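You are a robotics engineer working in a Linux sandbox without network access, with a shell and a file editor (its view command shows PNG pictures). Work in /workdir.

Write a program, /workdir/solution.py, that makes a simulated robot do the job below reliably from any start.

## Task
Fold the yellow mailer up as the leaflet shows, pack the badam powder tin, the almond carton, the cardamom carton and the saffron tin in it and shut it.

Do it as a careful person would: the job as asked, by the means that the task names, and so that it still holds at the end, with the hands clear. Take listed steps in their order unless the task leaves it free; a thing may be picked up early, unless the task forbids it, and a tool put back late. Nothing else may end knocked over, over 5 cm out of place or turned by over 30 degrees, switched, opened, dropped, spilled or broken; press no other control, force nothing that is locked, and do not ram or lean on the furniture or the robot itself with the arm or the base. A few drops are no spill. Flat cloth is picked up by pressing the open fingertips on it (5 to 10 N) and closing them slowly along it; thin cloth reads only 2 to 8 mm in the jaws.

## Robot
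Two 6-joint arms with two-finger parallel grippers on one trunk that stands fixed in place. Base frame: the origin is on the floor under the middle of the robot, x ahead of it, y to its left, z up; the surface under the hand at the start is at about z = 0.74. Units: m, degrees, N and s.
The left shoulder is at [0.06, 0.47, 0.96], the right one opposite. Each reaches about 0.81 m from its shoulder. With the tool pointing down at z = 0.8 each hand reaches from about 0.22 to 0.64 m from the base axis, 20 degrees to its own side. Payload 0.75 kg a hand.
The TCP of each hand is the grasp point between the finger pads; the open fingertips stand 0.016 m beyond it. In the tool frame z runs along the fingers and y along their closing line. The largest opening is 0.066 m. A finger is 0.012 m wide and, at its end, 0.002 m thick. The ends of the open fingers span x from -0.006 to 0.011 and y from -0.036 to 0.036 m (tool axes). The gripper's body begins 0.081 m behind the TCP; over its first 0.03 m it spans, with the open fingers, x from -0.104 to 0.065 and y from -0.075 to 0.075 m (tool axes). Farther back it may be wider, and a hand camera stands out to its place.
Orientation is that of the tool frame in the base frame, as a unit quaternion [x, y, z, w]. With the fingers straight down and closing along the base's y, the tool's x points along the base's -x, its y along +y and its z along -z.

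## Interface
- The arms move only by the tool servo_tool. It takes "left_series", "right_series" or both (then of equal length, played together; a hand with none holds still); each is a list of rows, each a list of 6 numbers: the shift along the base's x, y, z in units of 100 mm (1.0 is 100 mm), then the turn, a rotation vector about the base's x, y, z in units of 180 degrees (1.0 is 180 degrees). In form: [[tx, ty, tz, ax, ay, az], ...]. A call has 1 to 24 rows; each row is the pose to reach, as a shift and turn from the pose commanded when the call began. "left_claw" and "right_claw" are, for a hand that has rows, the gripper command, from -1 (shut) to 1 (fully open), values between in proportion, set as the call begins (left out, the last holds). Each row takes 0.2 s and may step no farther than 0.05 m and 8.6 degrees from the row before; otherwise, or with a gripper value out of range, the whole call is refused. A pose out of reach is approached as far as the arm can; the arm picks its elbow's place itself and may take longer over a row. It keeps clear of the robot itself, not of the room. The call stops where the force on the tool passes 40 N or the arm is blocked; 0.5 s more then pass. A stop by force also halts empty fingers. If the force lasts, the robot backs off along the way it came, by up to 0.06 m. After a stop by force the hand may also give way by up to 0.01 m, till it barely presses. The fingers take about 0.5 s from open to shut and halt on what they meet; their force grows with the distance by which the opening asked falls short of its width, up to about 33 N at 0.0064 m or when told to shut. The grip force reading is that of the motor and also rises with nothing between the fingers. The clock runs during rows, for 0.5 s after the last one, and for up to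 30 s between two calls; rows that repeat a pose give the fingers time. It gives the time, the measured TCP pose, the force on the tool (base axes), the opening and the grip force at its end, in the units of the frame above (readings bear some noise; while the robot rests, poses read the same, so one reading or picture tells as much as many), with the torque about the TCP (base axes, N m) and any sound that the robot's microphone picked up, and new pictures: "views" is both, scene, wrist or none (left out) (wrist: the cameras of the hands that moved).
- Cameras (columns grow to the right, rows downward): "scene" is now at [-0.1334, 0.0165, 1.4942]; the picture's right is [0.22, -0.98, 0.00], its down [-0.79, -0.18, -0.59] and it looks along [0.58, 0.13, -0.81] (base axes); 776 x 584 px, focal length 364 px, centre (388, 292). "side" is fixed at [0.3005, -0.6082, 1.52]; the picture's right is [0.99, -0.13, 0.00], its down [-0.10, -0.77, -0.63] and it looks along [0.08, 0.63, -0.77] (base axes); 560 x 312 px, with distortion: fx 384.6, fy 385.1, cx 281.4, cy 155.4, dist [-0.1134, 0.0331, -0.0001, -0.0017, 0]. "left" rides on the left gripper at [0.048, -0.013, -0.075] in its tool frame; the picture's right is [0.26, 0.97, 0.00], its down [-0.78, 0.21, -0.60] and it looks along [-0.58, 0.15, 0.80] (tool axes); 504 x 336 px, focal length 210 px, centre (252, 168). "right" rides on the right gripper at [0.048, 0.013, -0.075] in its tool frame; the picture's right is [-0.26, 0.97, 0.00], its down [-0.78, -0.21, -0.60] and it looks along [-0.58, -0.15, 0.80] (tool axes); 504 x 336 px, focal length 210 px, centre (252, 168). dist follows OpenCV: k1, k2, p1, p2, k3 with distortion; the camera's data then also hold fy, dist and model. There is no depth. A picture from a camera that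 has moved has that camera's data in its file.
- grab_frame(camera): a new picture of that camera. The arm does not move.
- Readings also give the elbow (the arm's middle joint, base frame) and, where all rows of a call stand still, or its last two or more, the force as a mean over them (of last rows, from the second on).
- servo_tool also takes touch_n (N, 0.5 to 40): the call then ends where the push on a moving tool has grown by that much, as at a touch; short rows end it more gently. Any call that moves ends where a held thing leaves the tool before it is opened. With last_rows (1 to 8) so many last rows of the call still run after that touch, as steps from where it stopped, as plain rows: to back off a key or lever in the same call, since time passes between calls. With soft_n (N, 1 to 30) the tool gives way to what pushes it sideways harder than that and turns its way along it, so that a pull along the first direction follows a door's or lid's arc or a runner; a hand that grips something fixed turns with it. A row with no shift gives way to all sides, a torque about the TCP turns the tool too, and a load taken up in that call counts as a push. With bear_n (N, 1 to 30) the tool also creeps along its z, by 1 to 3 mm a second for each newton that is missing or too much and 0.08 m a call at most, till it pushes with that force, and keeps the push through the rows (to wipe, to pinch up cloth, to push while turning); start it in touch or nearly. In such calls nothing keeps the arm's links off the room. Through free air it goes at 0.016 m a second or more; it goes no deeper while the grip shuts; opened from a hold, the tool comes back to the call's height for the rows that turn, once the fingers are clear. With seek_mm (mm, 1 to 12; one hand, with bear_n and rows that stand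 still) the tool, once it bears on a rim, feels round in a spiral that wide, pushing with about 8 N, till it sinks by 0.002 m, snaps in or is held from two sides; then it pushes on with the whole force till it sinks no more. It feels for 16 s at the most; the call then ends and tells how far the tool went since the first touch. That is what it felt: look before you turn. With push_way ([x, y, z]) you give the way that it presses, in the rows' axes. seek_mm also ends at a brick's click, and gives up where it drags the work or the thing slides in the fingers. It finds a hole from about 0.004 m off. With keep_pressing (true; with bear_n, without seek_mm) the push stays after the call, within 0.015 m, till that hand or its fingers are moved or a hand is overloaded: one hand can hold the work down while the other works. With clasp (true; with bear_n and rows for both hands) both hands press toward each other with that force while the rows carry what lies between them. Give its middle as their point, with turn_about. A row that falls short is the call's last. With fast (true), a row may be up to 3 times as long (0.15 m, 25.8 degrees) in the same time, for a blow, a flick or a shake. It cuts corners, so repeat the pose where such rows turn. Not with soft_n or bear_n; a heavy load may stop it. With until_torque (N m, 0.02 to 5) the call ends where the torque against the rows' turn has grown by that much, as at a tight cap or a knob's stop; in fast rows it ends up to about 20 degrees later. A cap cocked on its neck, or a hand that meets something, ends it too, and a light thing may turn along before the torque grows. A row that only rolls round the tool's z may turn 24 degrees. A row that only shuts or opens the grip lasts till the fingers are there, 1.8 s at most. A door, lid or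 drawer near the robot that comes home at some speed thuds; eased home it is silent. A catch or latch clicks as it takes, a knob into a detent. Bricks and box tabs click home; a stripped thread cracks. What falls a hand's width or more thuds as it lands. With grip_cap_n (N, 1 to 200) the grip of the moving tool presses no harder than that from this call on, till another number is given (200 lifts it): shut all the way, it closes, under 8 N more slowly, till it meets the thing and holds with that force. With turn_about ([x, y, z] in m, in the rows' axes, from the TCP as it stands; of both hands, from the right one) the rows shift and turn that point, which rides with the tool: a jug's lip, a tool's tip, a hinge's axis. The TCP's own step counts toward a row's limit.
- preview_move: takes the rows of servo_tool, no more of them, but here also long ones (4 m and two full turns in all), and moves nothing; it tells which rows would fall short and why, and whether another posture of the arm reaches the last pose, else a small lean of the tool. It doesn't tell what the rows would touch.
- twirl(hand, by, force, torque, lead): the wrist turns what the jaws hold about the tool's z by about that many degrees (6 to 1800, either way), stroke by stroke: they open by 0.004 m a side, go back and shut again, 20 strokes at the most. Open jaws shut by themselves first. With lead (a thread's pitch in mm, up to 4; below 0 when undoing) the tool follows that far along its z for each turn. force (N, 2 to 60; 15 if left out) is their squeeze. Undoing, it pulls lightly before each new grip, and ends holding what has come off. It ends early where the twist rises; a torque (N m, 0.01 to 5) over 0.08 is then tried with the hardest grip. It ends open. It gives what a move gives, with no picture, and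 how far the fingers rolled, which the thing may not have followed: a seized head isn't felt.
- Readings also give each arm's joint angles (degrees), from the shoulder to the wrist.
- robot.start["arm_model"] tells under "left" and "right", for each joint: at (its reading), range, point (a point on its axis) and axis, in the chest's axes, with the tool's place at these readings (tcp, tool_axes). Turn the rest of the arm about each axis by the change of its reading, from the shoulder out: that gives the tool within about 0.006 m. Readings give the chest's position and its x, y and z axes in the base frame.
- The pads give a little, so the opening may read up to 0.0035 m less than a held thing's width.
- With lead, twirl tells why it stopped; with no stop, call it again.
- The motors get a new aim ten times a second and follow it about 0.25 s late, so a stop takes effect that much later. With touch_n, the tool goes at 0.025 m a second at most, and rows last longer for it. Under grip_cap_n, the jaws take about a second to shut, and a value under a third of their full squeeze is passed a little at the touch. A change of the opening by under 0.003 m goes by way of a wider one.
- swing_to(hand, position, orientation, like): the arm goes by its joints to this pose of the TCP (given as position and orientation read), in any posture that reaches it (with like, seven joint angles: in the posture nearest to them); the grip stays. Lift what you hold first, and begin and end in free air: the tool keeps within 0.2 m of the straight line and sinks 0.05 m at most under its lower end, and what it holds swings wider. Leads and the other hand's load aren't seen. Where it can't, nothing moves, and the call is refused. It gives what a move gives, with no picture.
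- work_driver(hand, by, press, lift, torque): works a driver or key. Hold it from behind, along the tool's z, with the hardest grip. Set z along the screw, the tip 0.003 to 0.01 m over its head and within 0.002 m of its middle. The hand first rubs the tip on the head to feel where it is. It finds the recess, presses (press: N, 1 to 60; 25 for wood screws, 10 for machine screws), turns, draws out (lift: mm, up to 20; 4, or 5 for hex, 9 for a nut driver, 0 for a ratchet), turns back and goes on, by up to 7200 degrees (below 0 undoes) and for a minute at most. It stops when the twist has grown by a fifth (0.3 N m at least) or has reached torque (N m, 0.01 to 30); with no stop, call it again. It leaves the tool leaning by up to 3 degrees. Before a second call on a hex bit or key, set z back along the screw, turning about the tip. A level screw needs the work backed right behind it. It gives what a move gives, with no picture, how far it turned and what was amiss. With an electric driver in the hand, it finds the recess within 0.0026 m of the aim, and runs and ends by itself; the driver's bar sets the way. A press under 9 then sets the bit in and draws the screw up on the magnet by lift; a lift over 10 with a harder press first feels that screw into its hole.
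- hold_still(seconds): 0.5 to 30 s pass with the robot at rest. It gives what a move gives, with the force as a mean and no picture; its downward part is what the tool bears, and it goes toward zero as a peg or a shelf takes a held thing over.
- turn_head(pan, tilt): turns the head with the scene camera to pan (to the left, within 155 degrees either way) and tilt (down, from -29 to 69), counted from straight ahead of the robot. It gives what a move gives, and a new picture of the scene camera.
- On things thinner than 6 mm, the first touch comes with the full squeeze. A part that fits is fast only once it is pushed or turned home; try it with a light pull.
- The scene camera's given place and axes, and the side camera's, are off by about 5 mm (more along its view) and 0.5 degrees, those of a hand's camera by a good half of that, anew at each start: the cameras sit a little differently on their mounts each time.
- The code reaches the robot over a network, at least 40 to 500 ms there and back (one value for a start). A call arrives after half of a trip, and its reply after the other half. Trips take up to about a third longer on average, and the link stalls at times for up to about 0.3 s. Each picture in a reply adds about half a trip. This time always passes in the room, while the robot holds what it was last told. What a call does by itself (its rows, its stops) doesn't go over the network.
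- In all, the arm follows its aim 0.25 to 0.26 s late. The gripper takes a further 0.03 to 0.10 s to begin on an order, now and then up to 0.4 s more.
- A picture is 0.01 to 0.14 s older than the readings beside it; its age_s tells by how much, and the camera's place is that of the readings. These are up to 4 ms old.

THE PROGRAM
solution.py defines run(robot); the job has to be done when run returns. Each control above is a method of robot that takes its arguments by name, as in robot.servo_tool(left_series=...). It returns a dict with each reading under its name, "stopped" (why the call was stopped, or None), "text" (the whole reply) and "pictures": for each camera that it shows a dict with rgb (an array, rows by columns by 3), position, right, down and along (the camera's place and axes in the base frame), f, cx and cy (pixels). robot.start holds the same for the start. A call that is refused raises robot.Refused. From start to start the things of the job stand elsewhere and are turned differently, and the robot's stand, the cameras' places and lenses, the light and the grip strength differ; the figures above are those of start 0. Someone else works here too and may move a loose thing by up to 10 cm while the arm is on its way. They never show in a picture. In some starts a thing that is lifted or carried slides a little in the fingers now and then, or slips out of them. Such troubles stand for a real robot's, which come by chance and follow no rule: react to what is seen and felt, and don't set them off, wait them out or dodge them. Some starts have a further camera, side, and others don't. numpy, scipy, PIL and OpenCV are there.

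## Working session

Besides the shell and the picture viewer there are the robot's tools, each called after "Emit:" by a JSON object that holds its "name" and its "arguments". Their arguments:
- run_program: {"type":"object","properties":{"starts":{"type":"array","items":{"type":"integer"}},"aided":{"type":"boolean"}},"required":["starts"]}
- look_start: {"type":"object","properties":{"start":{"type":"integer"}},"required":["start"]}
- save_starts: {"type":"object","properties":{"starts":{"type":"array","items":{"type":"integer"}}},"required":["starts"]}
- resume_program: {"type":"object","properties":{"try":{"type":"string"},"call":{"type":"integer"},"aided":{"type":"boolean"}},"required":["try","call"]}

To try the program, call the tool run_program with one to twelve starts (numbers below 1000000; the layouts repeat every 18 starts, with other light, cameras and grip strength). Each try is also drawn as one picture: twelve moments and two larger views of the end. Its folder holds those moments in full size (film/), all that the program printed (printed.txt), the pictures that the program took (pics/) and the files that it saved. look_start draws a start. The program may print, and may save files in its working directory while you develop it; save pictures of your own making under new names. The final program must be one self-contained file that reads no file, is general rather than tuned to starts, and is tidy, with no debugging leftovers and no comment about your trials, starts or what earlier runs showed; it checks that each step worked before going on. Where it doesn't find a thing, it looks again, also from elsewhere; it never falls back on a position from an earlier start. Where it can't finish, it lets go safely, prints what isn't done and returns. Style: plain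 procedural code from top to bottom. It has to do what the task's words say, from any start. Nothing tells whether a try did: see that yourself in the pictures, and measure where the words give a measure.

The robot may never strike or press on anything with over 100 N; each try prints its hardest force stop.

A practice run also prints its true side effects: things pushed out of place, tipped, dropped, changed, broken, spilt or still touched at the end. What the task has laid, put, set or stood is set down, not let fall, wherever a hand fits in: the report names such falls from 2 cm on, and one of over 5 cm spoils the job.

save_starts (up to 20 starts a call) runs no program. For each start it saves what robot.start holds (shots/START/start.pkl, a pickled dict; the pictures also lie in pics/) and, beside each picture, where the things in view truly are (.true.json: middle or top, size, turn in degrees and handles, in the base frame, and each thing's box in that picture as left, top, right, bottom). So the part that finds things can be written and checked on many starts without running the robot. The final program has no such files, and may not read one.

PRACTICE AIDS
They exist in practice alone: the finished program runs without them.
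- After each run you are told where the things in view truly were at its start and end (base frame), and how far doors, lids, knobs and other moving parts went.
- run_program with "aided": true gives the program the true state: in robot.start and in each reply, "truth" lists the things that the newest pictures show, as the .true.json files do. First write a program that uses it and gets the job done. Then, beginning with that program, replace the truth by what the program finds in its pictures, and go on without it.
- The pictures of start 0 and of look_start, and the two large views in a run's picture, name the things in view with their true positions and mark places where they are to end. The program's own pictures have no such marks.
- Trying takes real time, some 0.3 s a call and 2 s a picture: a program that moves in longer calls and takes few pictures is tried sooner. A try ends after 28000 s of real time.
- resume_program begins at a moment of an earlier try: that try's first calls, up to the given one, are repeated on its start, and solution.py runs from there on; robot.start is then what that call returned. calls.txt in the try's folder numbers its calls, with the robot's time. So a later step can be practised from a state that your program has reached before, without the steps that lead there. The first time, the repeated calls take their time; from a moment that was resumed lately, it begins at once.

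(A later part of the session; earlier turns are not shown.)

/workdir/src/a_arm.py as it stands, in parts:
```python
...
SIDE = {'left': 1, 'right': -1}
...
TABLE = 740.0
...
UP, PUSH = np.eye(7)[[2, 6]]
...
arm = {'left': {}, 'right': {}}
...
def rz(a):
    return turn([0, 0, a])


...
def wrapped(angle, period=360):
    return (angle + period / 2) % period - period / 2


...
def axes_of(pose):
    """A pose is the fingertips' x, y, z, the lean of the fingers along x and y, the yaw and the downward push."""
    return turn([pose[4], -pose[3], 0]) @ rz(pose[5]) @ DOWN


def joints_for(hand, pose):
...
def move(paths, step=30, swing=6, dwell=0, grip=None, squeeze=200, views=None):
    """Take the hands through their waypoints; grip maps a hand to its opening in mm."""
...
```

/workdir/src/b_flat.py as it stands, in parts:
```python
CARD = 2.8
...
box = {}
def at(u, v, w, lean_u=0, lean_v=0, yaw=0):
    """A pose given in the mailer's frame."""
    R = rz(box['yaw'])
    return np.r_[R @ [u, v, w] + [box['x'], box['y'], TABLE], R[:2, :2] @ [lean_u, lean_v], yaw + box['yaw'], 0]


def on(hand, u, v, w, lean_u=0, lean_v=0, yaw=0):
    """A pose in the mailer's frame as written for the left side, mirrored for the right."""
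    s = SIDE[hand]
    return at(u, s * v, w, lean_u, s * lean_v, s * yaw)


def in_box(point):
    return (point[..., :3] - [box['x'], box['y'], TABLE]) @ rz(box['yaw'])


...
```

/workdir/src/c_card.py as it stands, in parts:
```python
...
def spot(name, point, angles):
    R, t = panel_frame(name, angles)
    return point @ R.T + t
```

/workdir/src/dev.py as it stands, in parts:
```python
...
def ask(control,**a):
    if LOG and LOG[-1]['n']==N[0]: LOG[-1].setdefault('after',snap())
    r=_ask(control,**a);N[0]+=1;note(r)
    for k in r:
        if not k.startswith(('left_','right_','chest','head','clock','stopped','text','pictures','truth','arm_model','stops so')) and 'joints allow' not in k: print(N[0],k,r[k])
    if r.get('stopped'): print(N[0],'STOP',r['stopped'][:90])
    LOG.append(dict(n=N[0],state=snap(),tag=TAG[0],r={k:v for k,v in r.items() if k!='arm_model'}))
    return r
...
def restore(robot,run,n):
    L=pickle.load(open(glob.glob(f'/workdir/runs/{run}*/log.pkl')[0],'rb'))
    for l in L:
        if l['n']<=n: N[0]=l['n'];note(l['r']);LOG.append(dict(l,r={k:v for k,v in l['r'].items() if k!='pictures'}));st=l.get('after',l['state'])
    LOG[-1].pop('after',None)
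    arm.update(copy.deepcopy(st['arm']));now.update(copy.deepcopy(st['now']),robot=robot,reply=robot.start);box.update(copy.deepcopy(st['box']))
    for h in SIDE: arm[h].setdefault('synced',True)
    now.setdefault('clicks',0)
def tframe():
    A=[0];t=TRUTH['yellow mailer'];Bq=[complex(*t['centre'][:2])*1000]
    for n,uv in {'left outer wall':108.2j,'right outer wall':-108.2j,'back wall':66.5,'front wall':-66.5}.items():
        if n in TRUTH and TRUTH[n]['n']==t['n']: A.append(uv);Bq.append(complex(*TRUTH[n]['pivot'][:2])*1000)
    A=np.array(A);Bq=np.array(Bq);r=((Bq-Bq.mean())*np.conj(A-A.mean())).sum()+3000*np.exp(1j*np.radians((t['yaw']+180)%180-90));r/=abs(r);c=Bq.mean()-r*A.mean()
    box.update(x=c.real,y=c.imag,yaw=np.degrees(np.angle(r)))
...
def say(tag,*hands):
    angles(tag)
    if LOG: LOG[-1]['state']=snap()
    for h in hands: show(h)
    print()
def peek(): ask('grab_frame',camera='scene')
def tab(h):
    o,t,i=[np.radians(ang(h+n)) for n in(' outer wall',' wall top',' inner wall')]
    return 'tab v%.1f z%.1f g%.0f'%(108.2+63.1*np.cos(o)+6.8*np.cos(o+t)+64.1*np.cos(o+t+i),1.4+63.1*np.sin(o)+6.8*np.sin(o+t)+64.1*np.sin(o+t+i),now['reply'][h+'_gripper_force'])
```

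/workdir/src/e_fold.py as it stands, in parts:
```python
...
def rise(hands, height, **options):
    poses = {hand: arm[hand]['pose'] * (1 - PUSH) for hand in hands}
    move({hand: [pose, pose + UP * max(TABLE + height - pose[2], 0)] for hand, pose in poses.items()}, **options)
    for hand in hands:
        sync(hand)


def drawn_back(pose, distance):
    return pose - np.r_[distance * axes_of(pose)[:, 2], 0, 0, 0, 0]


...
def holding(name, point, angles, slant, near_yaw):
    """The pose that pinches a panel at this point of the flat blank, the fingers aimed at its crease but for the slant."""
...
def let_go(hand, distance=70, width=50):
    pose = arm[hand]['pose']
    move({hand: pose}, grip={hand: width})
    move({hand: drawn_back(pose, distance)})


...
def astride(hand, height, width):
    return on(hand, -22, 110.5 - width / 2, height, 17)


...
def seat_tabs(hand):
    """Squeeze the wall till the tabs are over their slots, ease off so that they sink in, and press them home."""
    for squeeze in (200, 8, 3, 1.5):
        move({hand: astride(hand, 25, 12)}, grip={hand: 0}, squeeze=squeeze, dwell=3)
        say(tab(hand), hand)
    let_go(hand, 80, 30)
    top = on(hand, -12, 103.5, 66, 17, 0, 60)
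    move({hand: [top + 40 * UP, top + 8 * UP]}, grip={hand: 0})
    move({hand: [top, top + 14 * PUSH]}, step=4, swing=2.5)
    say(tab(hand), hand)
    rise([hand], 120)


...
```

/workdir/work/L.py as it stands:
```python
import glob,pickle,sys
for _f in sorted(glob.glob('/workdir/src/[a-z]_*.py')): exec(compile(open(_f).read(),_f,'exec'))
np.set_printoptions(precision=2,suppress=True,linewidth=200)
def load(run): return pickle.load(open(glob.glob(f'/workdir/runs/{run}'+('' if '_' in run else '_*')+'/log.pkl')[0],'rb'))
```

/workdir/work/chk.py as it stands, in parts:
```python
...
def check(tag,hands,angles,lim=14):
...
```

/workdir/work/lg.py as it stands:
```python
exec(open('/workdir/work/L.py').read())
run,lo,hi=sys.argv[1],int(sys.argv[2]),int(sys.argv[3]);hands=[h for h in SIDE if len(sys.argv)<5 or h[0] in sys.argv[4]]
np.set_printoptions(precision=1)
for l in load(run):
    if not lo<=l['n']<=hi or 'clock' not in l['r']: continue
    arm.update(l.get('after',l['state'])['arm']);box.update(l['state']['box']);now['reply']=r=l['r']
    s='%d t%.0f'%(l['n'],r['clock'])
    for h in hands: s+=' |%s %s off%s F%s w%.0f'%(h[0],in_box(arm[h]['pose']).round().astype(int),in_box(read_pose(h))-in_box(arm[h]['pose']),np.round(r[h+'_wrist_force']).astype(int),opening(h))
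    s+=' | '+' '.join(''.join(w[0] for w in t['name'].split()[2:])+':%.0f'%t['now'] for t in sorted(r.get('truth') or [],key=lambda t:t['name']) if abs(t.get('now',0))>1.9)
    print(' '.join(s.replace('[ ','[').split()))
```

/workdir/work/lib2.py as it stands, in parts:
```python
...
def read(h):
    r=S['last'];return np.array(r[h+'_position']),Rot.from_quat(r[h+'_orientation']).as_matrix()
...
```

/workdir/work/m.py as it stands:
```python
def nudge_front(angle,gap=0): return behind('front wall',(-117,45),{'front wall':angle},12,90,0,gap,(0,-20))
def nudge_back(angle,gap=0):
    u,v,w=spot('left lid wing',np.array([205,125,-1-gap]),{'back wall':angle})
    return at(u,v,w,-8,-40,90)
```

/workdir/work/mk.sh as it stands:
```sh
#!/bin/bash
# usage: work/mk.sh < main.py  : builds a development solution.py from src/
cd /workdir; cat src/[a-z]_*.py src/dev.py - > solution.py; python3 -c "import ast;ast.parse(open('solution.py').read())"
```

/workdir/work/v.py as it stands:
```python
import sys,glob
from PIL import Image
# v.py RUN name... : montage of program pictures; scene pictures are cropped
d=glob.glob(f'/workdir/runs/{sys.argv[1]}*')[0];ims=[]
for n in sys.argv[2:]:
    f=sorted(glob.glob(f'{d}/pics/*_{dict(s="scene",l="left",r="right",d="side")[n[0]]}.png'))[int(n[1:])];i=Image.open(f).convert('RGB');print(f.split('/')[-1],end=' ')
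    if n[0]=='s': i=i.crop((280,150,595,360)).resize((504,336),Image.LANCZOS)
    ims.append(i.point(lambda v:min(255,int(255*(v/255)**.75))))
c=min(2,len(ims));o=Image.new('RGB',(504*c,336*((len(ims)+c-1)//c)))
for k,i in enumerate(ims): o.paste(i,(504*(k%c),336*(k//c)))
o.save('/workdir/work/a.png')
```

```bash
cd /workdir
python3 - <<'E'
s=open('src/e_fold.py').read()
s=s.replace('''    for squeeze in (200, 8, 3, 1.5):
        move({hand: astride(hand, 25, 12)}, grip={hand: 0}, squeeze=squeeze, dwell=3)
        say(tab(hand), hand)
    let_go(hand, 80, 30)
''','''    pose = astride(hand, 25, 12)
    for width, squeeze, push in ((0, 200, 0), (15, 200, 0), (0, 200, 0), (0, 2, 0), (0, 2, 11), (30, 200, 0)):
        move({hand: pose + push * PUSH}, swing=2.5, dwell=2, grip={hand: width}, squeeze=squeeze)
        say(tab(hand), hand)
    move({hand: drawn_back(pose, 80)})
''')
open('src/e_fold.py','w').write(s)
E
cat > src/f_pack.py <<'E'
GOODS = {
    'almond carton': dict(size=(75, 46, 20), place=(4, 44)),
    'cardamom carton': dict(size=(62, 40, 18), place=(4, -47)),
    'badam powder tin': dict(size=(56, 56, 26), place=(26, -3)),
    'saffron tin': dict(size=(38, 38, 17), place=(-28, -3))}
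GRIP_HEIGHT = 7


def gripping(x, y, height, yaw, tilt):
    """The pose that holds a thing level with its foot at this height, the fingers tilted toward the camera's side."""
    return np.r_[x, y, TABLE + GRIP_HEIGHT + height, -tilt * rz(yaw)[:2, 0], yaw, 0]


def reachable(hand, pose):
    q = joints_for(hand, pose)
    return q is not None and q[4] > 18 and abs(q[5]) < 165 and q[2] > 32


def pick(hand, name, tilt):
    x, y, yaw = find(name)
    length, width, height = GOODS[name]['size']
    yaws = [a for a in yaw + np.arange(-540, 541, 180 if length > width else 20) if -220 < a * SIDE[hand] < 140]
    yaws = [a for a in yaws if all(reachable(hand, gripping(x, y, h, a, tilt)) for h in (0, 45))]
    yaw = min(yaws, key=lambda a: abs(a + 150 * SIDE[hand]))
    move({hand: [gripping(x, y, 90, yaw, tilt), gripping(x, y, 35, yaw, tilt)]}, grip={hand: 66})
    move({hand: gripping(x, y, 0, yaw, tilt)}, step=8)
    move({hand: gripping(x, y, 0, yaw, tilt)}, grip={hand: 0}, squeeze=15, dwell=3)
    say('picked', hand)
    move({hand: gripping(x, y, 38, yaw, tilt)}, step=15)


def pack(hand, name):
    u, v = GOODS[name]['place']
    tilt, width = 0.55 * (u + 23), GOODS[name]['size'][1]
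    pick(hand, name, tilt)
    yaw = box['yaw'] - 180 * SIDE[hand]
    beside, goal, pose = on(hand, -10, 215, 0)[:2], at(u, v, 0)[:2], arm[hand]['pose']
    path = [gripping(x, y, 38, a, tilt) for x, y, a in np.linspace(pose[[0, 1, 5]], [*beside, yaw], 6)[1:]]
    move({hand: path + [gripping(*on(hand, u, 175, 0)[:2], 82, yaw, tilt), gripping(*goal, 82, yaw, tilt)]})
    move({hand: gripping(*goal, 25, yaw, tilt)}, step=15)
    move({hand: gripping(*goal, CARD, yaw, tilt)}, step=6)
    say('set', hand)
    move({hand: gripping(*goal, CARD, yaw, tilt)}, grip={hand: width + 7})
    move({hand: gripping(*goal, 90, yaw, tilt)}, step=15, views='wrist')
    if abs(v) > 30:
        s = np.sign(v)
        start, end = (at(u, s * side, 11, tilt, 0, -180 * SIDE[hand]) for side in (abs(v) - width / 2 - 16, 84 - width - 6))
        move({hand: [start + 40 * UP]}, grip={hand: 0})
        move({hand: [start, end]}, step=5)
        move({hand: [start, start + 85 * UP]}, step=15)
    move({hand: on(hand, -10, 230, 110, 0, 0, -180)})


E
cat >> src/dev.py <<'E'
def find(name):
    t=TRUTH[name];return t['centre'][0]*1000,t['centre'][1]*1000,t['yaw']
def goods():
    print(*['%s %s y%.0f t%s'%(n[:3],in_box(np.array(TRUTH[n]['centre'])*1000).round(),wrapped(TRUTH[n]['yaw']-box['yaw'],180),TRUTH[n]['tilt']) for n in GOODS])
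E
(cat work/m.py; cat <<'E'
def main(robot):
    restore(robot,'060',275);tframe();hand='right'
    top = on(hand, -12, 103.5, 66, 17, 0, 60)
    move({hand: [top + 40 * UP, top + 8 * UP]}, grip={hand: 0})
    move({hand: [top, top + 14 * PUSH]}, step=4, swing=2.5)
    say(tab(hand), hand)
    rise([hand], 120)
    move({h:on(h,-30,260,130,0,0,-90) for h in SIDE});peek()
    for name,hand in zip(GOODS,('left','right','left','right')):
        tframe();pack(hand,name);peek();goods()
    move({h:on(h,-80,150,190,25,-15,0) for h in SIDE},views='both',grip=dict(left=66,right=66));say('done')
E
) | work/mk.sh
```

```text
(no output)
```

Emit:
{"name": "resume_program", "arguments": {"try": "060_start1", "call": 275, "aided": true}}

```text
start 1: the program ran to its end; ended at 814 s after 59 calls; force stops 0; side effects: none; picture: runs/061_start1/film.png
truly, at the start (base frame, m): yellow mailer middle [0.33, -0.029, 0.741], turned -90.0 degrees; badam powder tin middle [0.447, 0.238, 0.753], turned -17.0 degrees; yellow mailer inside top [0.334, -0.029, 0.743], turned -90.0 degrees; almond carton middle [0.295, 0.334, 0.75], turned -36.0 degrees; cardamom carton middle [0.445, -0.321, 0.749], turned 63.0 degrees; saffron tin middle [0.508, -0.227, 0.748], turned -90.0 degrees; yellow mailer left inner wall middle [0.331, 0.18, 0.741], turned to 0.0 degrees (shut 90.0, open 0.0); yellow mailer left wall top middle [0.331, 0.146, 0.741], turned to 0.0 degrees (shut 90.0, open 0.0); yellow mailer left outer wall middle [0.331, 0.111, 0.741], turned to 0.0 degrees (shut 90.0, open 0.0); yellow mailer left back ear middle [0.428, 0.105, 0.741], turned to 0.0 degrees (shut 90.0, open 0.0); yellow mailer right outer wall middle [0.33, -0.169, 0.741],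 turned to 0.0 degrees (shut 90.0, open 0.0); yellow mailer right wall top middle [0.33, -0.204, 0.741], turned to 0.0 degrees (shut 90.0, open 0.0); yellow mailer left front ear middle [0.234, 0.106, 0.741], turned to -0.0 degrees (shut 90.0, open 0.0); yellow mailer right front ear middle [0.233, -0.164, 0.741], turned to -0.0 degrees (shut 90.0, open 0.0); yellow mailer left lid wing middle [0.527, 0.091, 0.741], turned to 0.0 degrees (shut 90.0, open 0.0); yellow mailer right inner wall middle [0.33, -0.238, 0.741], turned to 0.0 degrees (shut 90.0, open 0.0)
truly, at the end (base frame, m): yellow mailer middle [0.436, 0.002, 0.741], turned -91.0 degrees; badam powder tin middle [0.462, -0.007, 0.756], turned -41.0 degrees; yellow mailer inside top [0.44, 0.002, 0.743], turned -91.0 degrees; almond carton middle [0.448, 0.057, 0.753], turned 171.0 degrees; cardamom carton middle [0.44, -0.055, 0.752], turned 1.0 degrees; saffron tin middle [0.407, 0.0, 0.751], turned -63.0 degrees; yellow mailer left wall top middle [0.438, 0.107, 0.805], turned to 89.5 degrees (shut 90.0, open 0.0); yellow mailer right wall top middle [0.434, -0.103, 0.804], turned to 92.1 degrees (shut 90.0, open 0.0); yellow mailer left lid wing middle [0.512, 0.121, 0.871], turned to 1.3 degrees (shut 90.0, open 0.0); yellow mailer right lid wing middle [0.508, -0.12, 0.871], turned to 0.1 degrees (shut 90.0, open 0.0); yellow mailer left front ear middle [0.398, 0.108, 0.774], turned to 89.5 degrees (shut 90.0, open 0.0); yellow mailer right front ear middle [0.395, -0.102, 0.774], turned to 89.5 degrees (shut 90.0, open 0.0); yellow mailer left outer wall middle [0.438, 0.11, 0.773], turned to 89.5 degrees (shut 90.0, open 0.0); yellow mailer right outer wall middle [0.434, -0.107, 0.773], turned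 to 89.5 degrees (shut 90.0, open 0.0); yellow mailer left inner wall middle [0.437, 0.103, 0.774], turned to 89.8 degrees (shut 90.0, open 0.0); yellow mailer right inner wall middle [0.434, -0.099, 0.773], turned to 87.3 degrees (shut 90.0, open 0.0)
truly, parts that move: yellow mailer left inner wall turns from 90 (shut) to 0 (open) degrees: 0 at the start, 0 to 89.8 on the way, 89.8 at the end; yellow mailer left wall top turns from 90 (shut) to 0 (open) degrees: 0 at the start, 0 to 89.6 on the way, 89.5 at the end; yellow mailer left outer wall turns from 90 (shut) to 0 (open) degrees: 0 at the start, 0 to 89.5 on the way, 89.5 at the end; yellow mailer left back ear turns from 90 (shut) to 0 (open) degrees: 0 at the start, 0 to 89.5 on the way, 89.5 at the end; yellow mailer right outer wall turns from 90 (shut) to 0 (open) degrees: 0 at the start, 0 to 89.9 on the way, 89.5 at the end; yellow mailer right wall top turns from 90 (shut) to 0 (open) degrees: 0 at the start, 0 to 93 on the way, 92.1 at the end; yellow mailer left front ear turns from 90 (shut) to 0 (open) degrees: -0 at the start, -0 to 89.5 on the way, 89.5 at the end; yellow mailer right front ear turns from 90 (shut) to 0 (open) degrees: -0 at the start, -0 to 89.6 on the way, 89.5 at the end
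277 tab v101.8 z0.1 g22 bw:86 fw:85 lbe:90 lfe:90 liw:90 low:90 lwt:90 rbe:90 rfe:90 riw:87 row:90 rwt:93 x:436 y:3 | r off 3 1 0 F25 w0.1 
281 taken 
284 picked  | l off 1 -1 0 F6 w45.0 
289 set  | l off 2 -4 3 F7 w45.0 
296 taken 
alm [12. 56. 13.] y-8 t0 car [ 149. -353.    9.] y1 t0 bad [151. 261.  13.] y-12 t0 saf [ 156. -262.    8.] y-88 t0
299 picked  | r off 2 -1 2 F8 w38.9 
303 set  | r off 2 4 4 F6 w38.9 
310 taken 
alm [12. 56. 13.] y-8 t0 car [  5. -56.  12.] y2 t0 bad [151. 261.  13.] y-12 t0 saf [ 156. -262.    8.] y-88 t0
313 picked  | l off 4 0 5 F13 w54.8 
317 set  | l off 3 -6 12 F21 w54.8 
321 taken 
alm [12. 55. 13.] y-8 t0 car [  5. -57.  12.] y2 t0 bad [26. -9. 16.] y-40 t0 saf [ 156. -262.    8.] y-88 t0
324 picked  | r off 2 -1 0 F6 w36.5 
328 set  | r off 0 2 2 F11 w36.5 
332 taken 
alm [11. 55. 13.] y-8 t0 car [  5. -57.  12.] y2 t0 bad [26. -9. 16.] y-40 t0 saf [-29.  -3.  11.] y-62 t0
334 done
```

```bash
cd /workdir
cat > src/g_lid.py <<'E'
def by_tuck_flap(angle):
    return holding('tuck flap', (274, 25), {'back wall': 85.5, 'tuck flap': angle}, 20, -90)


def by_wing(hand, lid, angle):
    wing, s = hand + ' lid wing', SIDE[hand]
    return holding(wing, (216, 138 * s), {'back wall': 85.5, 'lid': lid, wing: angle}, -54 * s, s * (angle - 90))


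E
cat > work/t.py <<'E'
exec(open('work/L.py').read());exec(open('work/chk.py').read())
box.update(x=436)
A={'front wall':86,'back wall':85.5};A.update({f'{h} {e}':90 for h in SIDE for e in('front ear','back ear','outer wall','wall top','inner wall')})
H=on('right',-25,105,66,10,-35,0)
for a in (0,25,50,75,100):
    p=by_tuck_flap(a);print(p.round(),joints_for('left',p),end=' ')
    check(a,{'left':(p,3),'right':(H,0)},dict(A,**{'tuck flap':a}))
for l,a in ((0,0),(0,25),(0,50),(0,75),(0,98),(20,98),(40,98),(50,98)):
    p=by_wing('left',l,a);print(p.round(),joints_for('left',p),end=' ')
    check((l,a),{h:(by_wing(h,l,a),3) for h in SIDE},dict(A,**{'tuck flap':52,'lid':l,'left lid wing':a,'right lid wing':a}))
E
python3 work/t.py
```

```text
[519.  25. 948.  -4. -20. -89.   0.] None 0 l:UNREACH l.fing-tf:0 r.fing-rfe:3 r.fing-row:-1 r.fing-rwt:-1 r.fing-riw:1
[512.  25. 947.  20. -20. -94.   0.] [ 44.43  38.73  54.83   0.94  58.12 -49.52] 25 l.fing-tf:0 r.fing-rfe:3 r.fing-row:-1 r.fing-rwt:-1 r.fing-riw:1
[507.  25. 944.  43. -22. -98.   0.] [ 51.07  29.43  81.14 -39.25  28.97 -19.5 ] 50 l.fing-tf:0 r.fing-rfe:3 r.fing-row:-1 r.fing-rwt:-1 r.fing-riw:1
[ 504.   25.  938.   67.  -26. -104.    0.] [  56.04   31.73   94.53 -110.9    35.58   44.41] 75 l.fing-tf:0 r.fing-rfe:3 r.fing-row:-1 r.fing-rwt:-1 r.fing-riw:1
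[ 503.   25.  932.   89.  -33. -112.    0.] [  57.27   42.86   96.27 -137.59   63.19   61.82] 100 l.fing-tf:0 r.fing-rfe:3 r.fing-row:-1 r.fing-rwt:-1 r.fing-riw:1
[514. 138. 890.  -4. -36. -89.   0.] [ 23.88  37.02  71.99  38.66  64.36 -79.86] (0, 0) l.fing-llw:0 r.fing-rlw:0
[497. 134. 892.  11. -32. -64.   0.] [ 29.23  26.29  89.62  33.85  42.31 -55.49] (0, 25) l.fing-llw:0 r.fing-rlw:0
[483. 123. 893.  23. -23. -39.   0.] [37.99 21.99 95.81  6.98 29.88 -6.13] (0, 50) l.fing-llw:0 r.fing-rlw:0
[475. 107. 894.  30.  -9. -15.   0.] [ 46.98  24.94  90.39 -24.63  39.23  48.06] (0, 75) l.fing-llw:0 r.fing-rlw:0
[474.  91. 894.  31.   5.   8.   0.] [ 52.5   33.67  75.35 -32.41  59.08  74.36] (0, 98) l.fing-llw:0 r.fing-rlw:0 HANDS 2 rail rail
[445.  91. 877.  51.   5.   9.   0.] [ 61.11  31.32  93.67 -64.91  52.64 111.  ] (20, 98) l.fing-llw:0 r.fing-rlw:0 HANDS 2 rail rail
[424.  91. 851.  71.   6.  10.   0.] [ 67.91  39.46 100.99 -90.7   64.85 142.66] (40, 98) l.fing-llw:0 r.fing-rlw:0 HANDS 2 rail rail
[417.  91. 836.  81.   7.  11.   0.] [ 69.95  46.61 100.5  -98.15  74.38 152.82] (50, 98) l.fing-llw:0 l.wris-plate:-1 r.fing-rlw:0 r.wris-plate:-1 HANDS 2 rail rail
```

```bash
cd /workdir && sed -i 's/(274, 25), {.back wall.: 85.5, .tuck flap.: angle}, 20/(278, 35), {'"'"'back wall'"'"': 85.5, '"'"'tuck flap'"'"': angle}, 40/' src/g_lid.py && sed -i 's/98)/92)/g' work/t.py && python3 work/t.py | cut -c1-150
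```

```text
[519.  35. 952.  -4. -40. -88.   0.] [ 32.27  46.45  44.47  37.18  72.26 -62.4 ] 0 l:r581 q[ 37.  72. -62.] l.fing-tf:0 r.fing-rfe:3 r.fing-row:-1 r.f
[511.  35. 951.  17. -41. -98.   0.] [ 37.22  30.59  74.98  33.43  39.39 -79.81] 25 l.fing-tf:0 r.fing-rfe:3 r.fing-row:-1 r.fing-rwt:-1 r.fing-riw:1
[ 504.   35.  947.   37.  -44. -107.    0.] None 50 l:UNREACH l.fing-tf:0 r.fing-rfe:3 r.fing-row:-1 r.fing-rwt:-1 r.fing-riw:1
[ 500.   35.  940.   56.  -50. -119.    0.] [  46.55   27.31  105.48 -170.01   28.29   95.25] 75 l:r412 q[-170.   28.   95.] l.fing-tf:0 r.fing-rfe:3 
[ 499.   35.  932.   72.  -61. -134.    0.] [  47.56   37.78  106.97 -171.37   59.28   81.48] 100 l:r406 q[-171.   59.   81.] l.fing-tf:0 r.fing-rfe:3
[514. 138. 890.  -4. -36. -89.   0.] [ 23.88  37.02  71.99  38.66  64.36 -79.86] (0, 0) l.fing-llw:0 r.fing-rlw:0
[497. 134. 892.  11. -32. -64.   0.] [ 29.23  26.29  89.62  33.85  42.31 -55.49] (0, 25) l.fing-llw:0 r.fing-rlw:0
[483. 123. 893.  23. -23. -39.   0.] [37.99 21.99 95.81  6.98 29.88 -6.13] (0, 50) l.fing-llw:0 r.fing-rlw:0
[475. 107. 894.  30.  -9. -15.   0.] [ 46.98  24.94  90.39 -24.63  39.23  48.06] (0, 75) l.fing-llw:0 r.fing-rlw:0
[473.  95. 894.  31.   1.   2.   0.] [ 51.39  30.87  80.22 -31.6   53.43  69.02] (0, 92) l.fing-llw:0 r.fing-rlw:0 HANDS 28 rail rail
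[445.  95. 877.  51.   1.   2.   0.] [ 60.18  28.96  98.09 -68.37  47.82 109.23] (20, 92) l.fing-llw:0 r.fing-rlw:0 HANDS 28 rail rail
[423.  95. 851.  71.   2.   2.   0.] [ 67.16  37.68 105.28 -95.66  62.37 142.02] (40, 92) l.fing-llw:0 r.fing-rlw:0 HANDS 28 rail rail
[417.  95. 835.  81.   2.   3.   0.] [  69.25   45.16  104.72 -102.82   72.89  151.79] (50, 92) l.fing-llw:0 l.wris-plate:1 r.fing-rlw:0 r.wris-plate:
```

```bash
cd /workdir && cat > src/g_lid.py <<'E'
def by_tuck_flap(angle):
    return holding('tuck flap', (276, 15), {'back wall': 85.5, 'tuck flap': angle}, 12, -90)


def by_wing(hand, lid, angle):
    wing, s = hand + ' lid wing', SIDE[hand]
    return holding(wing, (216, 138 * s), {'back wall': 85.5, 'lid': lid, wing: angle}, -54 * s, s * (angle - 90))


def fold_tuck_flap():
    first = by_tuck_flap(22)
    move({'left': [on('left', -20, 130, 260, 15, -12, -90), drawn_back(first, 55)], 'right': on('right', 0, 260, 170, 0, -20, -90)}, grip={'left': 60})
    move({'left': first}, step=10)
    move({'left': first}, grip={'left': 0})
    say('flap', 'left')
    move({'left': [by_tuck_flap(angle) for angle in np.linspace(22, 100, 8)]}, step=10, swing=4, dwell=10)
    say('folded', 'left')
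    move({'left': [by_tuck_flap(angle) for angle in np.linspace(100, 52, 5)]})
    let_go('left', 70)
    move({'left': on('left', -30, 200, 240, 15, -20, -90)})
    say('rest')


def tuck_wings():
    first = {hand: by_wing(hand, 0, 0) for hand in SIDE}
    move({hand: drawn_back(first[hand], 60) for hand in SIDE}, grip=dict.fromkeys(SIDE, 40))
    move(first, step=8)
    move(first, grip=dict.fromkeys(SIDE, 0))
    say('wings', *SIDE)
    move({hand: [by_wing(hand, 0, angle) for angle in np.linspace(0, 92, 8)] for hand in SIDE}, step=8, swing=4)
    say('turned', *SIDE)
    move({hand: [by_wing(hand, lid, 92) for lid in np.linspace(0, 42, 6)] for hand in SIDE}, step=8, swing=4, dwell=10)
    say('swung', *SIDE)
    move({hand: arm[hand]['pose'] for hand in SIDE}, grip=dict.fromkeys(SIDE, 20))
    say('open', *SIDE)
    move({hand: drawn_back(arm[hand]['pose'], 25) + 15 * UP for hand in SIDE})
    move({hand: on(hand, -40, 200, 130, 50, -10, 0) for hand in SIDE}, views='both')
    say('rest')


E
(cat <<'E'
def main(robot):
    restore(robot,'061',334);tframe()
    fold_tuck_flap();peek();tframe()
    tuck_wings()
E
) | work/mk.sh
```

```text
(no output)
```

Emit:
{"name": "resume_program", "arguments": {"try": "061_start1", "call": 334, "aided": true}}

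```text
start 1: the program ran to its end; ended at 858 s after 20 calls; force stops 0; side effects: none; picture: runs/062_start1/film.png
truly, at the start (base frame, m): yellow mailer middle [0.33, -0.029, 0.741], turned -90.0 degrees; badam powder tin middle [0.447, 0.238, 0.753], turned -17.0 degrees; yellow mailer inside top [0.334, -0.029, 0.743], turned -90.0 degrees; almond carton middle [0.295, 0.334, 0.75], turned -36.0 degrees; cardamom carton middle [0.445, -0.321, 0.749], turned 63.0 degrees; saffron tin middle [0.508, -0.227, 0.748], turned -90.0 degrees; yellow mailer left inner wall middle [0.331, 0.18, 0.741], turned to 0.0 degrees (shut 90.0, open 0.0); yellow mailer left wall top middle [0.331, 0.146, 0.741], turned to 0.0 degrees (shut 90.0, open 0.0); yellow mailer left outer wall middle [0.331, 0.111, 0.741], turned to 0.0 degrees (shut 90.0, open 0.0); yellow mailer left back ear middle [0.428, 0.105, 0.741], turned to 0.0 degrees (shut 90.0, open 0.0); yellow mailer right outer wall middle [0.33, -0.169, 0.741], turned to 0.0 degrees (shut 90.0, open 0.0); yellow mailer right wall top middle [0.33, -0.204, 0.741], turned to 0.0 degrees (shut 90.0, open 0.0); yellow mailer left front ear middle [0.234, 0.106, 0.741], turned to -0.0 degrees (shut 90.0, open 0.0); yellow mailer right front ear middle [0.233, -0.164, 0.741], turned to -0.0 degrees (shut 90.0, open 0.0); yellow mailer left lid wing middle [0.527, 0.091, 0.741], turned to 0.0 degrees (shut 90.0, open 0.0); yellow mailer right inner wall middle [0.33, -0.238, 0.741], turned to 0.0 degrees (shut 90.0, open 0.0)
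truly, at the end (base frame, m): yellow mailer middle [0.464, 0.003, 0.741], turned -89.0 degrees; badam powder tin middle [0.48, -0.002, 0.756], turned -43.0 degrees; yellow mailer inside top [0.468, 0.003, 0.743], turned -89.0 degrees; almond carton middle [0.463, 0.063, 0.753], turned 173.0 degrees; cardamom carton middle [0.457, -0.06, 0.752], turned -2.0 degrees; saffron tin middle [0.417, 0.002, 0.751], turned -61.0 degrees; yellow mailer right lid wing middle [0.495, -0.108, 0.863], turned to 53.0 degrees (shut 90.0, open 0.0); yellow mailer left lid wing middle [0.493, 0.115, 0.863], turned to 52.7 degrees (shut 90.0, open 0.0); yellow mailer left wall top middle [0.462, 0.108, 0.805], turned to 89.4 degrees (shut 90.0, open 0.0); yellow mailer right wall top middle [0.465, -0.102, 0.804], turned to 92.0 degrees (shut 90.0, open 0.0); yellow mailer left outer wall middle [0.462, 0.112, 0.773], turned to 89.5 degrees (shut 90.0, open 0.0); yellow mailer right outer wall middle [0.465, -0.105, 0.773], turned to 89.6 degrees (shut 90.0, open 0.0); yellow mailer left inner wall middle [0.463, 0.104, 0.774], turned to 89.9 degrees (shut 90.0, open 0.0); yellow mailer right inner wall middle [0.465, -0.098, 0.773], turned to 87.4 degrees (shut 90.0, open 0.0); yellow mailer tuck flap middle [0.469, 0.003, 0.942], turned to 46.2 degrees (shut 90.0, open 0.0); yellow mailer lid middle [0.513, 0.004, 0.867], turned to 17.0 degrees (shut 90.0, open 0.0)
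truly, parts that move: yellow mailer left inner wall turns from 90 (shut) to 0 (open) degrees: 0 at the start, 0 to 89.9 on the way, 89.9 at the end; yellow mailer left wall top turns from 90 (shut) to 0 (open) degrees: 0 at the start, 0 to 89.5 on the way, 89.4 at the end; yellow mailer left outer wall turns from 90 (shut) to 0 (open) degrees: 0 at the start, 0 to 89.5 on the way, 89.5 at the end; yellow mailer left back ear turns from 90 (shut) to 0 (open) degrees: 0 at the start, 0 to 89.5 on the way, 89.5 at the end; yellow mailer right outer wall turns from 90 (shut) to 0 (open) degrees: 0 at the start, 0 to 89.6 on the way, 89.6 at the end; yellow mailer right wall top turns from 90 (shut) to 0 (open) degrees: 0 at the start, 0 to 93 on the way, 92 at the end; yellow mailer left front ear turns from 90 (shut) to 0 (open) degrees: -0 at the start, -0 to 89.5 on the way, 89.5 at the end; yellow mailer right front ear turns from 90 (shut) to 0 (open) degrees: -0 at the start, -0 to 89.5 on the way, 89.5 at the end
337 flap bw:86 fw:85 lbe:90 lfe:90 liw:90 low:90 lwt:90 l:10 rbe:90 rfe:90 riw:87 row:90 rwt:92 tf:10 x:466 y:2 | l off 4 -2 6 F9 w1.8 
339 folded tf:86 x:473 z:3 tilt:2 | l off 1 -2 4 F12 w1.8 
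343 rest l:1 tf:46 x:457 z:0 tilt:0 
344 taken 
347 wings l:-1 | l off 1 0 3 F5 w1.7 | r off 2 1 2 F8 w1.9 
349 turned llw:91 rlw:91 x:460 | l off 1 0 3 F17 w1.7 | r off 2 1 2 F20 w1.9 
351 swung x:464 | l off 1 0 3 F4 w1.7 | r off 3 2 3 F6 w1.9 
352 open llw:53 rlw:53 | l off 0 -1 3 F4 w20.1 | r off 3 2 3 F1 w20.0 
354 rest l:17
```

```bash
cd /workdir
cat > src/g_lid.py <<'E'
def by_wing(hand, lid, angle):
    wing, s = hand + ' lid wing', SIDE[hand]
    return holding(wing, (216, 138 * s), {'back wall': 85.5, 'lid': lid, wing: angle}, -54 * s, s * (angle - 90))


def fingertip_on(name, along, lid, flap, lean_u, lean_v=0, gap=0):
    """The pose of open fingers astride the lid's front crease, the near one on the tuck flap or the far one on the lid."""
    pose = at(*spot(name, np.array([along, -25, -gap]), {'back wall': 85.5, 'lid': lid, 'tuck flap': flap}), lean_u, lean_v, -90)
    pose[:3] += (-22 if name == 'lid' else 22) * axes_of(pose)[:, 1]
    return pose


def on_flap(*place):
    return fingertip_on('tuck flap', 300, *place)


def on_lid(lid, lean):
    return fingertip_on('lid', 237, lid, 0, lean)


def on_wall_top(hand):
    return on(hand, 5, 105.5, 66, 0, -40, 0)


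def tuck_wings():
    first = {hand: by_wing(hand, 0, 0) for hand in SIDE}
    move({hand: [on(hand, 0, 230, 200, 0, -30, -90), drawn_back(first[hand], 60)] for hand in SIDE}, grip=dict.fromkeys(SIDE, 40))
    move(first, step=8)
    move(first, grip=dict.fromkeys(SIDE, 0))
    say('wings', *SIDE)
    move({hand: [by_wing(hand, 0, angle) for angle in np.linspace(0, 92, 8)] for hand in SIDE}, step=8, swing=4)
    move({hand: [by_wing(hand, lid, 92) for lid in np.linspace(0, 44, 6)] for hand in SIDE}, step=8, swing=4, views='both')
    say('swung', *SIDE)


def leave_wing(hand):
    pose = arm[hand]['pose']
    move({hand: pose}, grip={hand: 16})
    move({hand: [drawn_back(pose, 35), on(hand, -60, 170, 140, 55, -5, -20)]}, step=15)


def shut_lid():
    tuck_wings()
    leave_wing('left')
    say('left off')
    move({'left': [on('left', -20, 150, 230, 10, -25, -90), on_flap(44, 0, 4, -30, 12) + 35 * UP, on_flap(44, 0, 4, -30, 12)]}, grip={'left': 42})
    move({'left': [on_flap(44, flap, 4, -30) for flap in (0, 20, 40, 56)]}, step=5, views='both')
    say('flap', 'left')
    leave_wing('right')
    say('right off', 'left')
    move({'right': [on('right', 0, 200, 130, 10, -30, 0), drawn_back(on_wall_top('right'), 25) + 8 * UP]}, grip={'right': 0})
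    move({'right': [on_wall_top('right') + 8 * UP, on_wall_top('right'), on_wall_top('right') + 12 * PUSH]}, step=4, swing=2.5)
    say('held', 'right')
    move({'left': [on_flap(46, 80, 15, -20), on_flap(52, 102, 30, -8), on_flap(62, 106, 42)]}, step=5, views='both')
    say('aimed', 'left')
    move({'left': on_flap(75, 103, 51)}, step=4)
    say('in', 'left')
    move({'left': [on_lid(77, 48), on_lid(77, 35), on_lid(78, 20)]}, step=4, swing=4)
    say('pivot', 'left')
    move({'left': [on_lid(86, 12), on_lid(95, 8), on_lid(95, 8) + 6 * PUSH]}, step=4, swing=3)
    say('down', 'left')
    rise(SIDE, 150, views='both')
    ask('hold_still', seconds=5)
    say('rest')


E
cat > work/t.py <<'E'
exec(open('work/L.py').read());exec(open('work/chk.py').read())
box.update(x=436)
A={'front wall':86,'back wall':85.5};A.update({f'{h} {e}':90 for h in SIDE for e in('front ear','back ear','outer wall','wall top','inner wall','lid wing')})
W=by_wing('right',44,92);H=on_wall_top('right')
for a in ((44,0,4,-30),(44,56,4,-30),(44.1,56,4,-30),(46, 80, 15, -20),(52, 102, 30, -8),(62, 106, 42),(75, 103, 51),(77,48),(78,20),(86,12),(95,8)):
    p=on_flap(*a) if len(a)>2 else on_lid(*a);print(p[:3].round(),joints_for('left',p)[3:].round(),end=' ')
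    check(a,{'left':(p,42),'right':(W,3) if a[0]==44 else (H+4*UP,0)},dict(A,**{'lid':a[0],'tuck flap':a[1] if len(a)>2 else 90}))
E
python3 work/t.py
(cat <<'E'
def main(robot):
    restore(robot,'061',334);tframe()
    shut_lid()
E
) | work/mk.sh
```

```text
[422. -25. 938.] [ 20.  58. -49.] (44, 0, 4, -30) l.fing-tf:-1 r.fing-rlw:-1
[406. -25. 903.] [ 21.  50. -50.] (44, 56, 4, -30) l.fing-lid:-1 l.fing-tf:-1 r.fing-rlw:-1
[406. -25. 903.] [ 21.  50. -50.] (44.1, 56, 4, -30) l.fing-lid:-1 l.fing-tf:-1 r.fing-row:3 r.fing-rwt:3
[407. -24. 887.] [ -1.  49. -34.] (46, 80, 15, -20) l.fing-lid:-1 l.fing-tf:-1 r.fing-row:3 r.fing-rwt:3
[409. -24. 868.] [-28.  53. -14.] (52, 102, 30, -8) l.fing-lid:-1 l.fing-tf:-1 r.fing-row:3 r.fing-rwt:3
[401. -25. 850.] [-46.  59.   0.] (62, 106, 42) l.fing-lid:0 l.fing-tf:-1 r.fing-row:3 r.fing-rwt:3
[393. -25. 824.] [-60.  58.  15.] (75, 103, 51) l.fing-lid:-1 l.fing-tf:-1 r.fing-row:3 r.fing-rwt:3
[390. -25. 821.] [-57.  57.  12.] (77, 48) l.fing-fw:2 l.fing-lid:-1 l.fing-tf:-1 r.fing-row:3 r.fing-rwt:3
[384. -25. 828.] [-19.  67. -20.] (78, 20) l.fing-lid:-1 r.fing-row:3 r.fing-rwt:3 HANDS 24 brk cam
[379. -25. 817.] [-11.  72. -26.] (86, 12) l.fing-lid:-0 r.fing-row:3 r.fing-rwt:3 HANDS 15 brk cam
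[378. -25. 801.] [ -7.  74. -28.] (95, 8) l:r577 q[ -7.  74. -28.] l.fing-lid:-0 r.fing-row:3 r.fing-rwt:3 HANDS 5 brk cam
```

```bash
cd /workdir && python3 - <<'E'
s=open('src/g_lid.py').read()
s=s.replace("(-22 if name == 'lid' else 22)","(-23 if name == 'lid' else 23)").replace("'tuck flap', 300,","'tuck flap', 298,").replace("grip={'left': 42}","grip={'left': 44}")
s=s.replace("def on_lid(lid, lean):\n    return fingertip_on('lid', 237, lid, 0, lean)","def on_lid(lid, *lean):\n    return fingertip_on('lid', 233, lid, 0, *lean)")
s=s.replace("on(hand, 5, 105.5","on(hand, 15, 105.5")
s=s.replace("on_flap(44, flap, 4, -30) for","on_flap(44, flap, 4 + flap / 6, -30) for")
s=s.replace("on_flap(46, 80, 15, -20), on_flap(52, 102, 30, -8), on_flap(62, 106, 42)","on_flap(44, 60, 22, -15), on_flap(46, 80, 34, -5), on_flap(52, 102, 40), on_flap(62, 106, 46)")
s=s.replace("on_lid(78, 20)","on_lid(78, 20, -10)").replace("on_lid(86, 12)","on_lid(86, 12, -15)").replace("on_lid(95, 8)","on_lid(95, 8, -15)")
open('src/g_lid.py','w').write(s)
s=open('work/t.py').read()
s=s.replace("(44,56,4,-30),(44.1,56,4,-30),(46, 80, 15, -20),(52, 102, 30, -8),(62, 106, 42)","(44,56,13,-30),(44.1,60,22,-15),(46,80,34,-5),(52,102,40),(62,106,46)").replace("(78,20),(86,12),(95,8)","(78,20,-10),(86,12,-15),(95,8,-15)").replace("len(a)>2","a[0]<76").replace("(p,42)","(p,44)")
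open('work/t.py','w').write(s)
E
python3 work/t.py | sed 's/r.fing-row:3 r.fing-rwt:3//'
(cat <<'E'
def main(robot):
    restore(robot,'061',334);tframe()
    shut_lid()
E
) | work/mk.sh
```

```text
[424. -25. 937.] [ 20.  58. -49.] (44, 0, 4, -30) l.fing-tf:-1 r.fing-rlw:-1
[408. -24. 907.] [ 12.  40. -45.] (44, 56, 13, -30) l.fing-tf:-1 r.fing-rlw:-1
[407. -24. 907.] [-13.  53. -25.] (44.1, 60, 22, -15) l.fing-tf:-1 
[406. -24. 895.] [-33.  59. -12.] (46, 80, 34, -5) l.fing-tf:-0 
[408. -25. 874.] [-42.  62.  -6.] (52, 102, 40) l.fing-tf:-0 
[401. -25. 853.] [-52.  59.   5.] (62, 106, 46) l.fing-tf:-0 
[394. -25. 827.] [-60.  58.  15.] (75, 103, 51) l.fing-lid:3 l.fing-tf:-1 
[393. -25. 819.] [-57.  57.  12.] (77, 48) l.fing-fw:1 l.fing-lid:-1 l.fing-tf:-1 
[387. -26. 827.] [-16.  51. -20.] (78, 20, -10) l.fing-lid:-1 
[382. -26. 816.] [ -3.  47. -31.] (86, 12, -15) l.fing-lid:-1 
[381. -25. 801.] [  2.  49. -34.] (95, 8, -15) l.fing-lid:-1 
```

Emit:
{"name": "resume_program", "arguments": {"try": "061_start1", "call": 334, "aided": true}}

```text
start 1: the program ran to its end; ended at 874 s after 20 calls; force stops 0; side effects: none; picture: runs/063_start1/film.png
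truly, at the start (base frame, m): yellow mailer middle [0.33, -0.029, 0.741], turned -90.0 degrees; badam powder tin middle [0.447, 0.238, 0.753], turned -17.0 degrees; yellow mailer inside top [0.334, -0.029, 0.743], turned -90.0 degrees; almond carton middle [0.295, 0.334, 0.75], turned -36.0 degrees; cardamom carton middle [0.445, -0.321, 0.749], turned 63.0 degrees; saffron tin middle [0.508, -0.227, 0.748], turned -90.0 degrees; yellow mailer left inner wall middle [0.331, 0.18, 0.741], turned to 0.0 degrees (shut 90.0, open 0.0); yellow mailer left wall top middle [0.331, 0.146, 0.741], turned to 0.0 degrees (shut 90.0, open 0.0); yellow mailer left outer wall middle [0.331, 0.111, 0.741], turned to 0.0 degrees (shut 90.0, open 0.0); yellow mailer left back ear middle [0.428, 0.105, 0.741], turned to 0.0 degrees (shut 90.0, open 0.0); yellow mailer right outer wall middle [0.33, -0.169, 0.741], turned to 0.0 degrees (shut 90.0, open 0.0); yellow mailer right wall top middle [0.33, -0.204, 0.741], turned to 0.0 degrees (shut 90.0, open 0.0); yellow mailer left front ear middle [0.234, 0.106, 0.741], turned to -0.0 degrees (shut 90.0, open 0.0); yellow mailer right front ear middle [0.233, -0.164, 0.741], turned to -0.0 degrees (shut 90.0, open 0.0); yellow mailer left lid wing middle [0.527, 0.091, 0.741], turned to 0.0 degrees (shut 90.0, open 0.0); yellow mailer right inner wall middle [0.33, -0.238, 0.741], turned to 0.0 degrees (shut 90.0, open 0.0)
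truly, at the end (base frame, m): yellow mailer middle [0.441, 0.003, 0.741], turned -91.0 degrees; badam powder tin middle [0.467, -0.004, 0.756], turned -41.0 degrees; yellow mailer inside top [0.445, 0.003, 0.743], turned -91.0 degrees; almond carton middle [0.45, 0.061, 0.753], turned 172.0 degrees; cardamom carton middle [0.445, -0.061, 0.752], turned -2.0 degrees; saffron tin middle [0.408, 0.0, 0.751], turned -61.0 degrees; yellow mailer tuck flap middle [0.356, 0.004, 0.854], turned to 1.3 degrees (shut 90.0, open 0.0); yellow mailer right wall top middle [0.439, -0.102, 0.804], turned to 92.2 degrees (shut 90.0, open 0.0); yellow mailer right lid wing middle [0.434, -0.095, 0.803], turned to 88.2 degrees (shut 90.0, open 0.0); yellow mailer lid middle [0.444, 0.003, 0.825], turned to 70.4 degrees (shut 90.0, open 0.0); yellow mailer right outer wall middle [0.439, -0.106, 0.773], turned to 89.6 degrees (shut 90.0, open 0.0); yellow mailer right inner wall middle [0.439, -0.099, 0.773], turned to 87.7 degrees (shut 90.0, open 0.0); yellow mailer front wall middle [0.371, 0.004, 0.773], turned to 85.2 degrees (shut 90.0, open 0.0); yellow mailer left wall top middle [0.442, 0.108, 0.805], turned to 88.6 degrees (shut 90.0, open 0.0); yellow mailer back wall middle [0.506, 0.002, 0.773], turned to 91.2 degrees (shut 90.0, open 0.0); yellow mailer left inner wall middle [0.442, 0.104, 0.774], turned to 90.8 degrees (shut 90.0, open 0.0)
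truly, parts that move: yellow mailer left inner wall turns from 90 (shut) to 0 (open) degrees: 0 at the start, 0 to 90.8 on the way, 90.8 at the end; yellow mailer left wall top turns from 90 (shut) to 0 (open) degrees: 0 at the start, 0 to 89.5 on the way, 88.6 at the end; yellow mailer left outer wall turns from 90 (shut) to 0 (open) degrees: 0 at the start, 0 to 89.5 on the way, 89.5 at the end; yellow mailer left back ear turns from 90 (shut) to 0 (open) degrees: 0 at the start, 0 to 89.5 on the way, 89.5 at the end; yellow mailer right outer wall turns from 90 (shut) to 0 (open) degrees: 0 at the start, 0 to 90.4 on the way, 89.6 at the end; yellow mailer right wall top turns from 90 (shut) to 0 (open) degrees: 0 at the start, 0 to 92.6 on the way, 92.2 at the end; yellow mailer left front ear turns from 90 (shut) to 0 (open) degrees: -0 at the start, -0 to 89.5 on the way, 89.5 at the end; yellow mailer right front ear turns from 90 (shut) to 0 (open) degrees: -0 at the start, -0 to 89.5 on the way, 89.5 at the end
337 wings bw:86 fw:85 lbe:90 lfe:90 liw:90 low:90 lwt:90 rbe:90 rfe:90 riw:87 row:90 rwt:92 x:438 y:2 | l off 2 -1 1 F8 w1.9 | r off 2 1 1 F11 w2.1 
340 swung llw:92 l:40 rlw:93 x:442 | l off 2 0 3 F5 w1.9 | r off 2 1 2 F6 w2.1 
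342 left off llw:86 
344 flap bw:90 l:42 tf:14 | l off 7 -1 24 F16 w43.4 
346 right off l:45 rlw:88 tf:4 x:440 | l off 4 -2 21 F6 w43.7 
348 held  | r off 2 2 0 F25 w0.2 
349 aimed l:72 tf:2 | l off -2 -4 7 F7 w44.1 
350 in l:85 | l off -1 -4 6 F6 w44.1 
351 pivot  | l off 1 -1 2 F21 w43.8 
352 down l:88 tf:5 | l off 5 -3 9 F18 w43.5 
354 rest l:70 tf:1
```

```bash
cd /workdir && python3 work/v.py 063 s0 s1 l1 s2; python3 work/lg.py 063 343 349 l | cut -c1-150
```

```text
410_scene.png 416_scene.png 416_left.png 420_scene.png 343 t842 |l [-3 -25 204] off[1.4 -2.1 4.4] F[2 -1 5] w44 | bw:90 fw:85 llw:86 lwt:89 l:39 riw:88 rlw:92 row:90 rwt:92
344 t844 |l [-28 -24 167] off[7. -1.4 24.1] F[10 -9 8] w43 | bw:90 fw:85 llw:87 lwt:89 l:42 riw:88 rlw:92 row:90 rwt:92 tf:14
345 t846 |l [-28 -24 167] off[4.6 -1.7 22. ] F[6 -5 4] w44 | bw:90 fw:85 llw:88 lwt:89 l:45 riw:88 rlw:88 row:90 rwt:92 tf:4
346 t848 |l [-28 -24 167] off[4.1 -1.6 21.5] F[4 -4 2] w44 | bw:90 fw:85 llw:88 lwt:89 l:45 riw:88 rlw:88 row:90 rwt:92 tf:4
347 t852 |l [-28 -24 167] off[3.4 -1.9 20.7] F[3 -3 2] w44 | bw:90 fw:85 llw:88 lwt:89 l:45 riw:88 rlw:88 row:90 rwt:92 tf:4
348 t855 |l [-28 -24 167] off[3.1 -1.8 20.3] F[3 -1 1] w43 | bw:90 fw:85 llw:88 lwt:89 l:45 riw:88 rlw:89 row:90 rwt:92 tf:4
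349 t859 |l [-35 -25 113] off[-1.8 -4. 7. ] F[-2 -2 7] w44 | bw:91 fw:85 liw:90 lwt:89 l:72 riw:88 rlw:89 row:90 rwt:92
```

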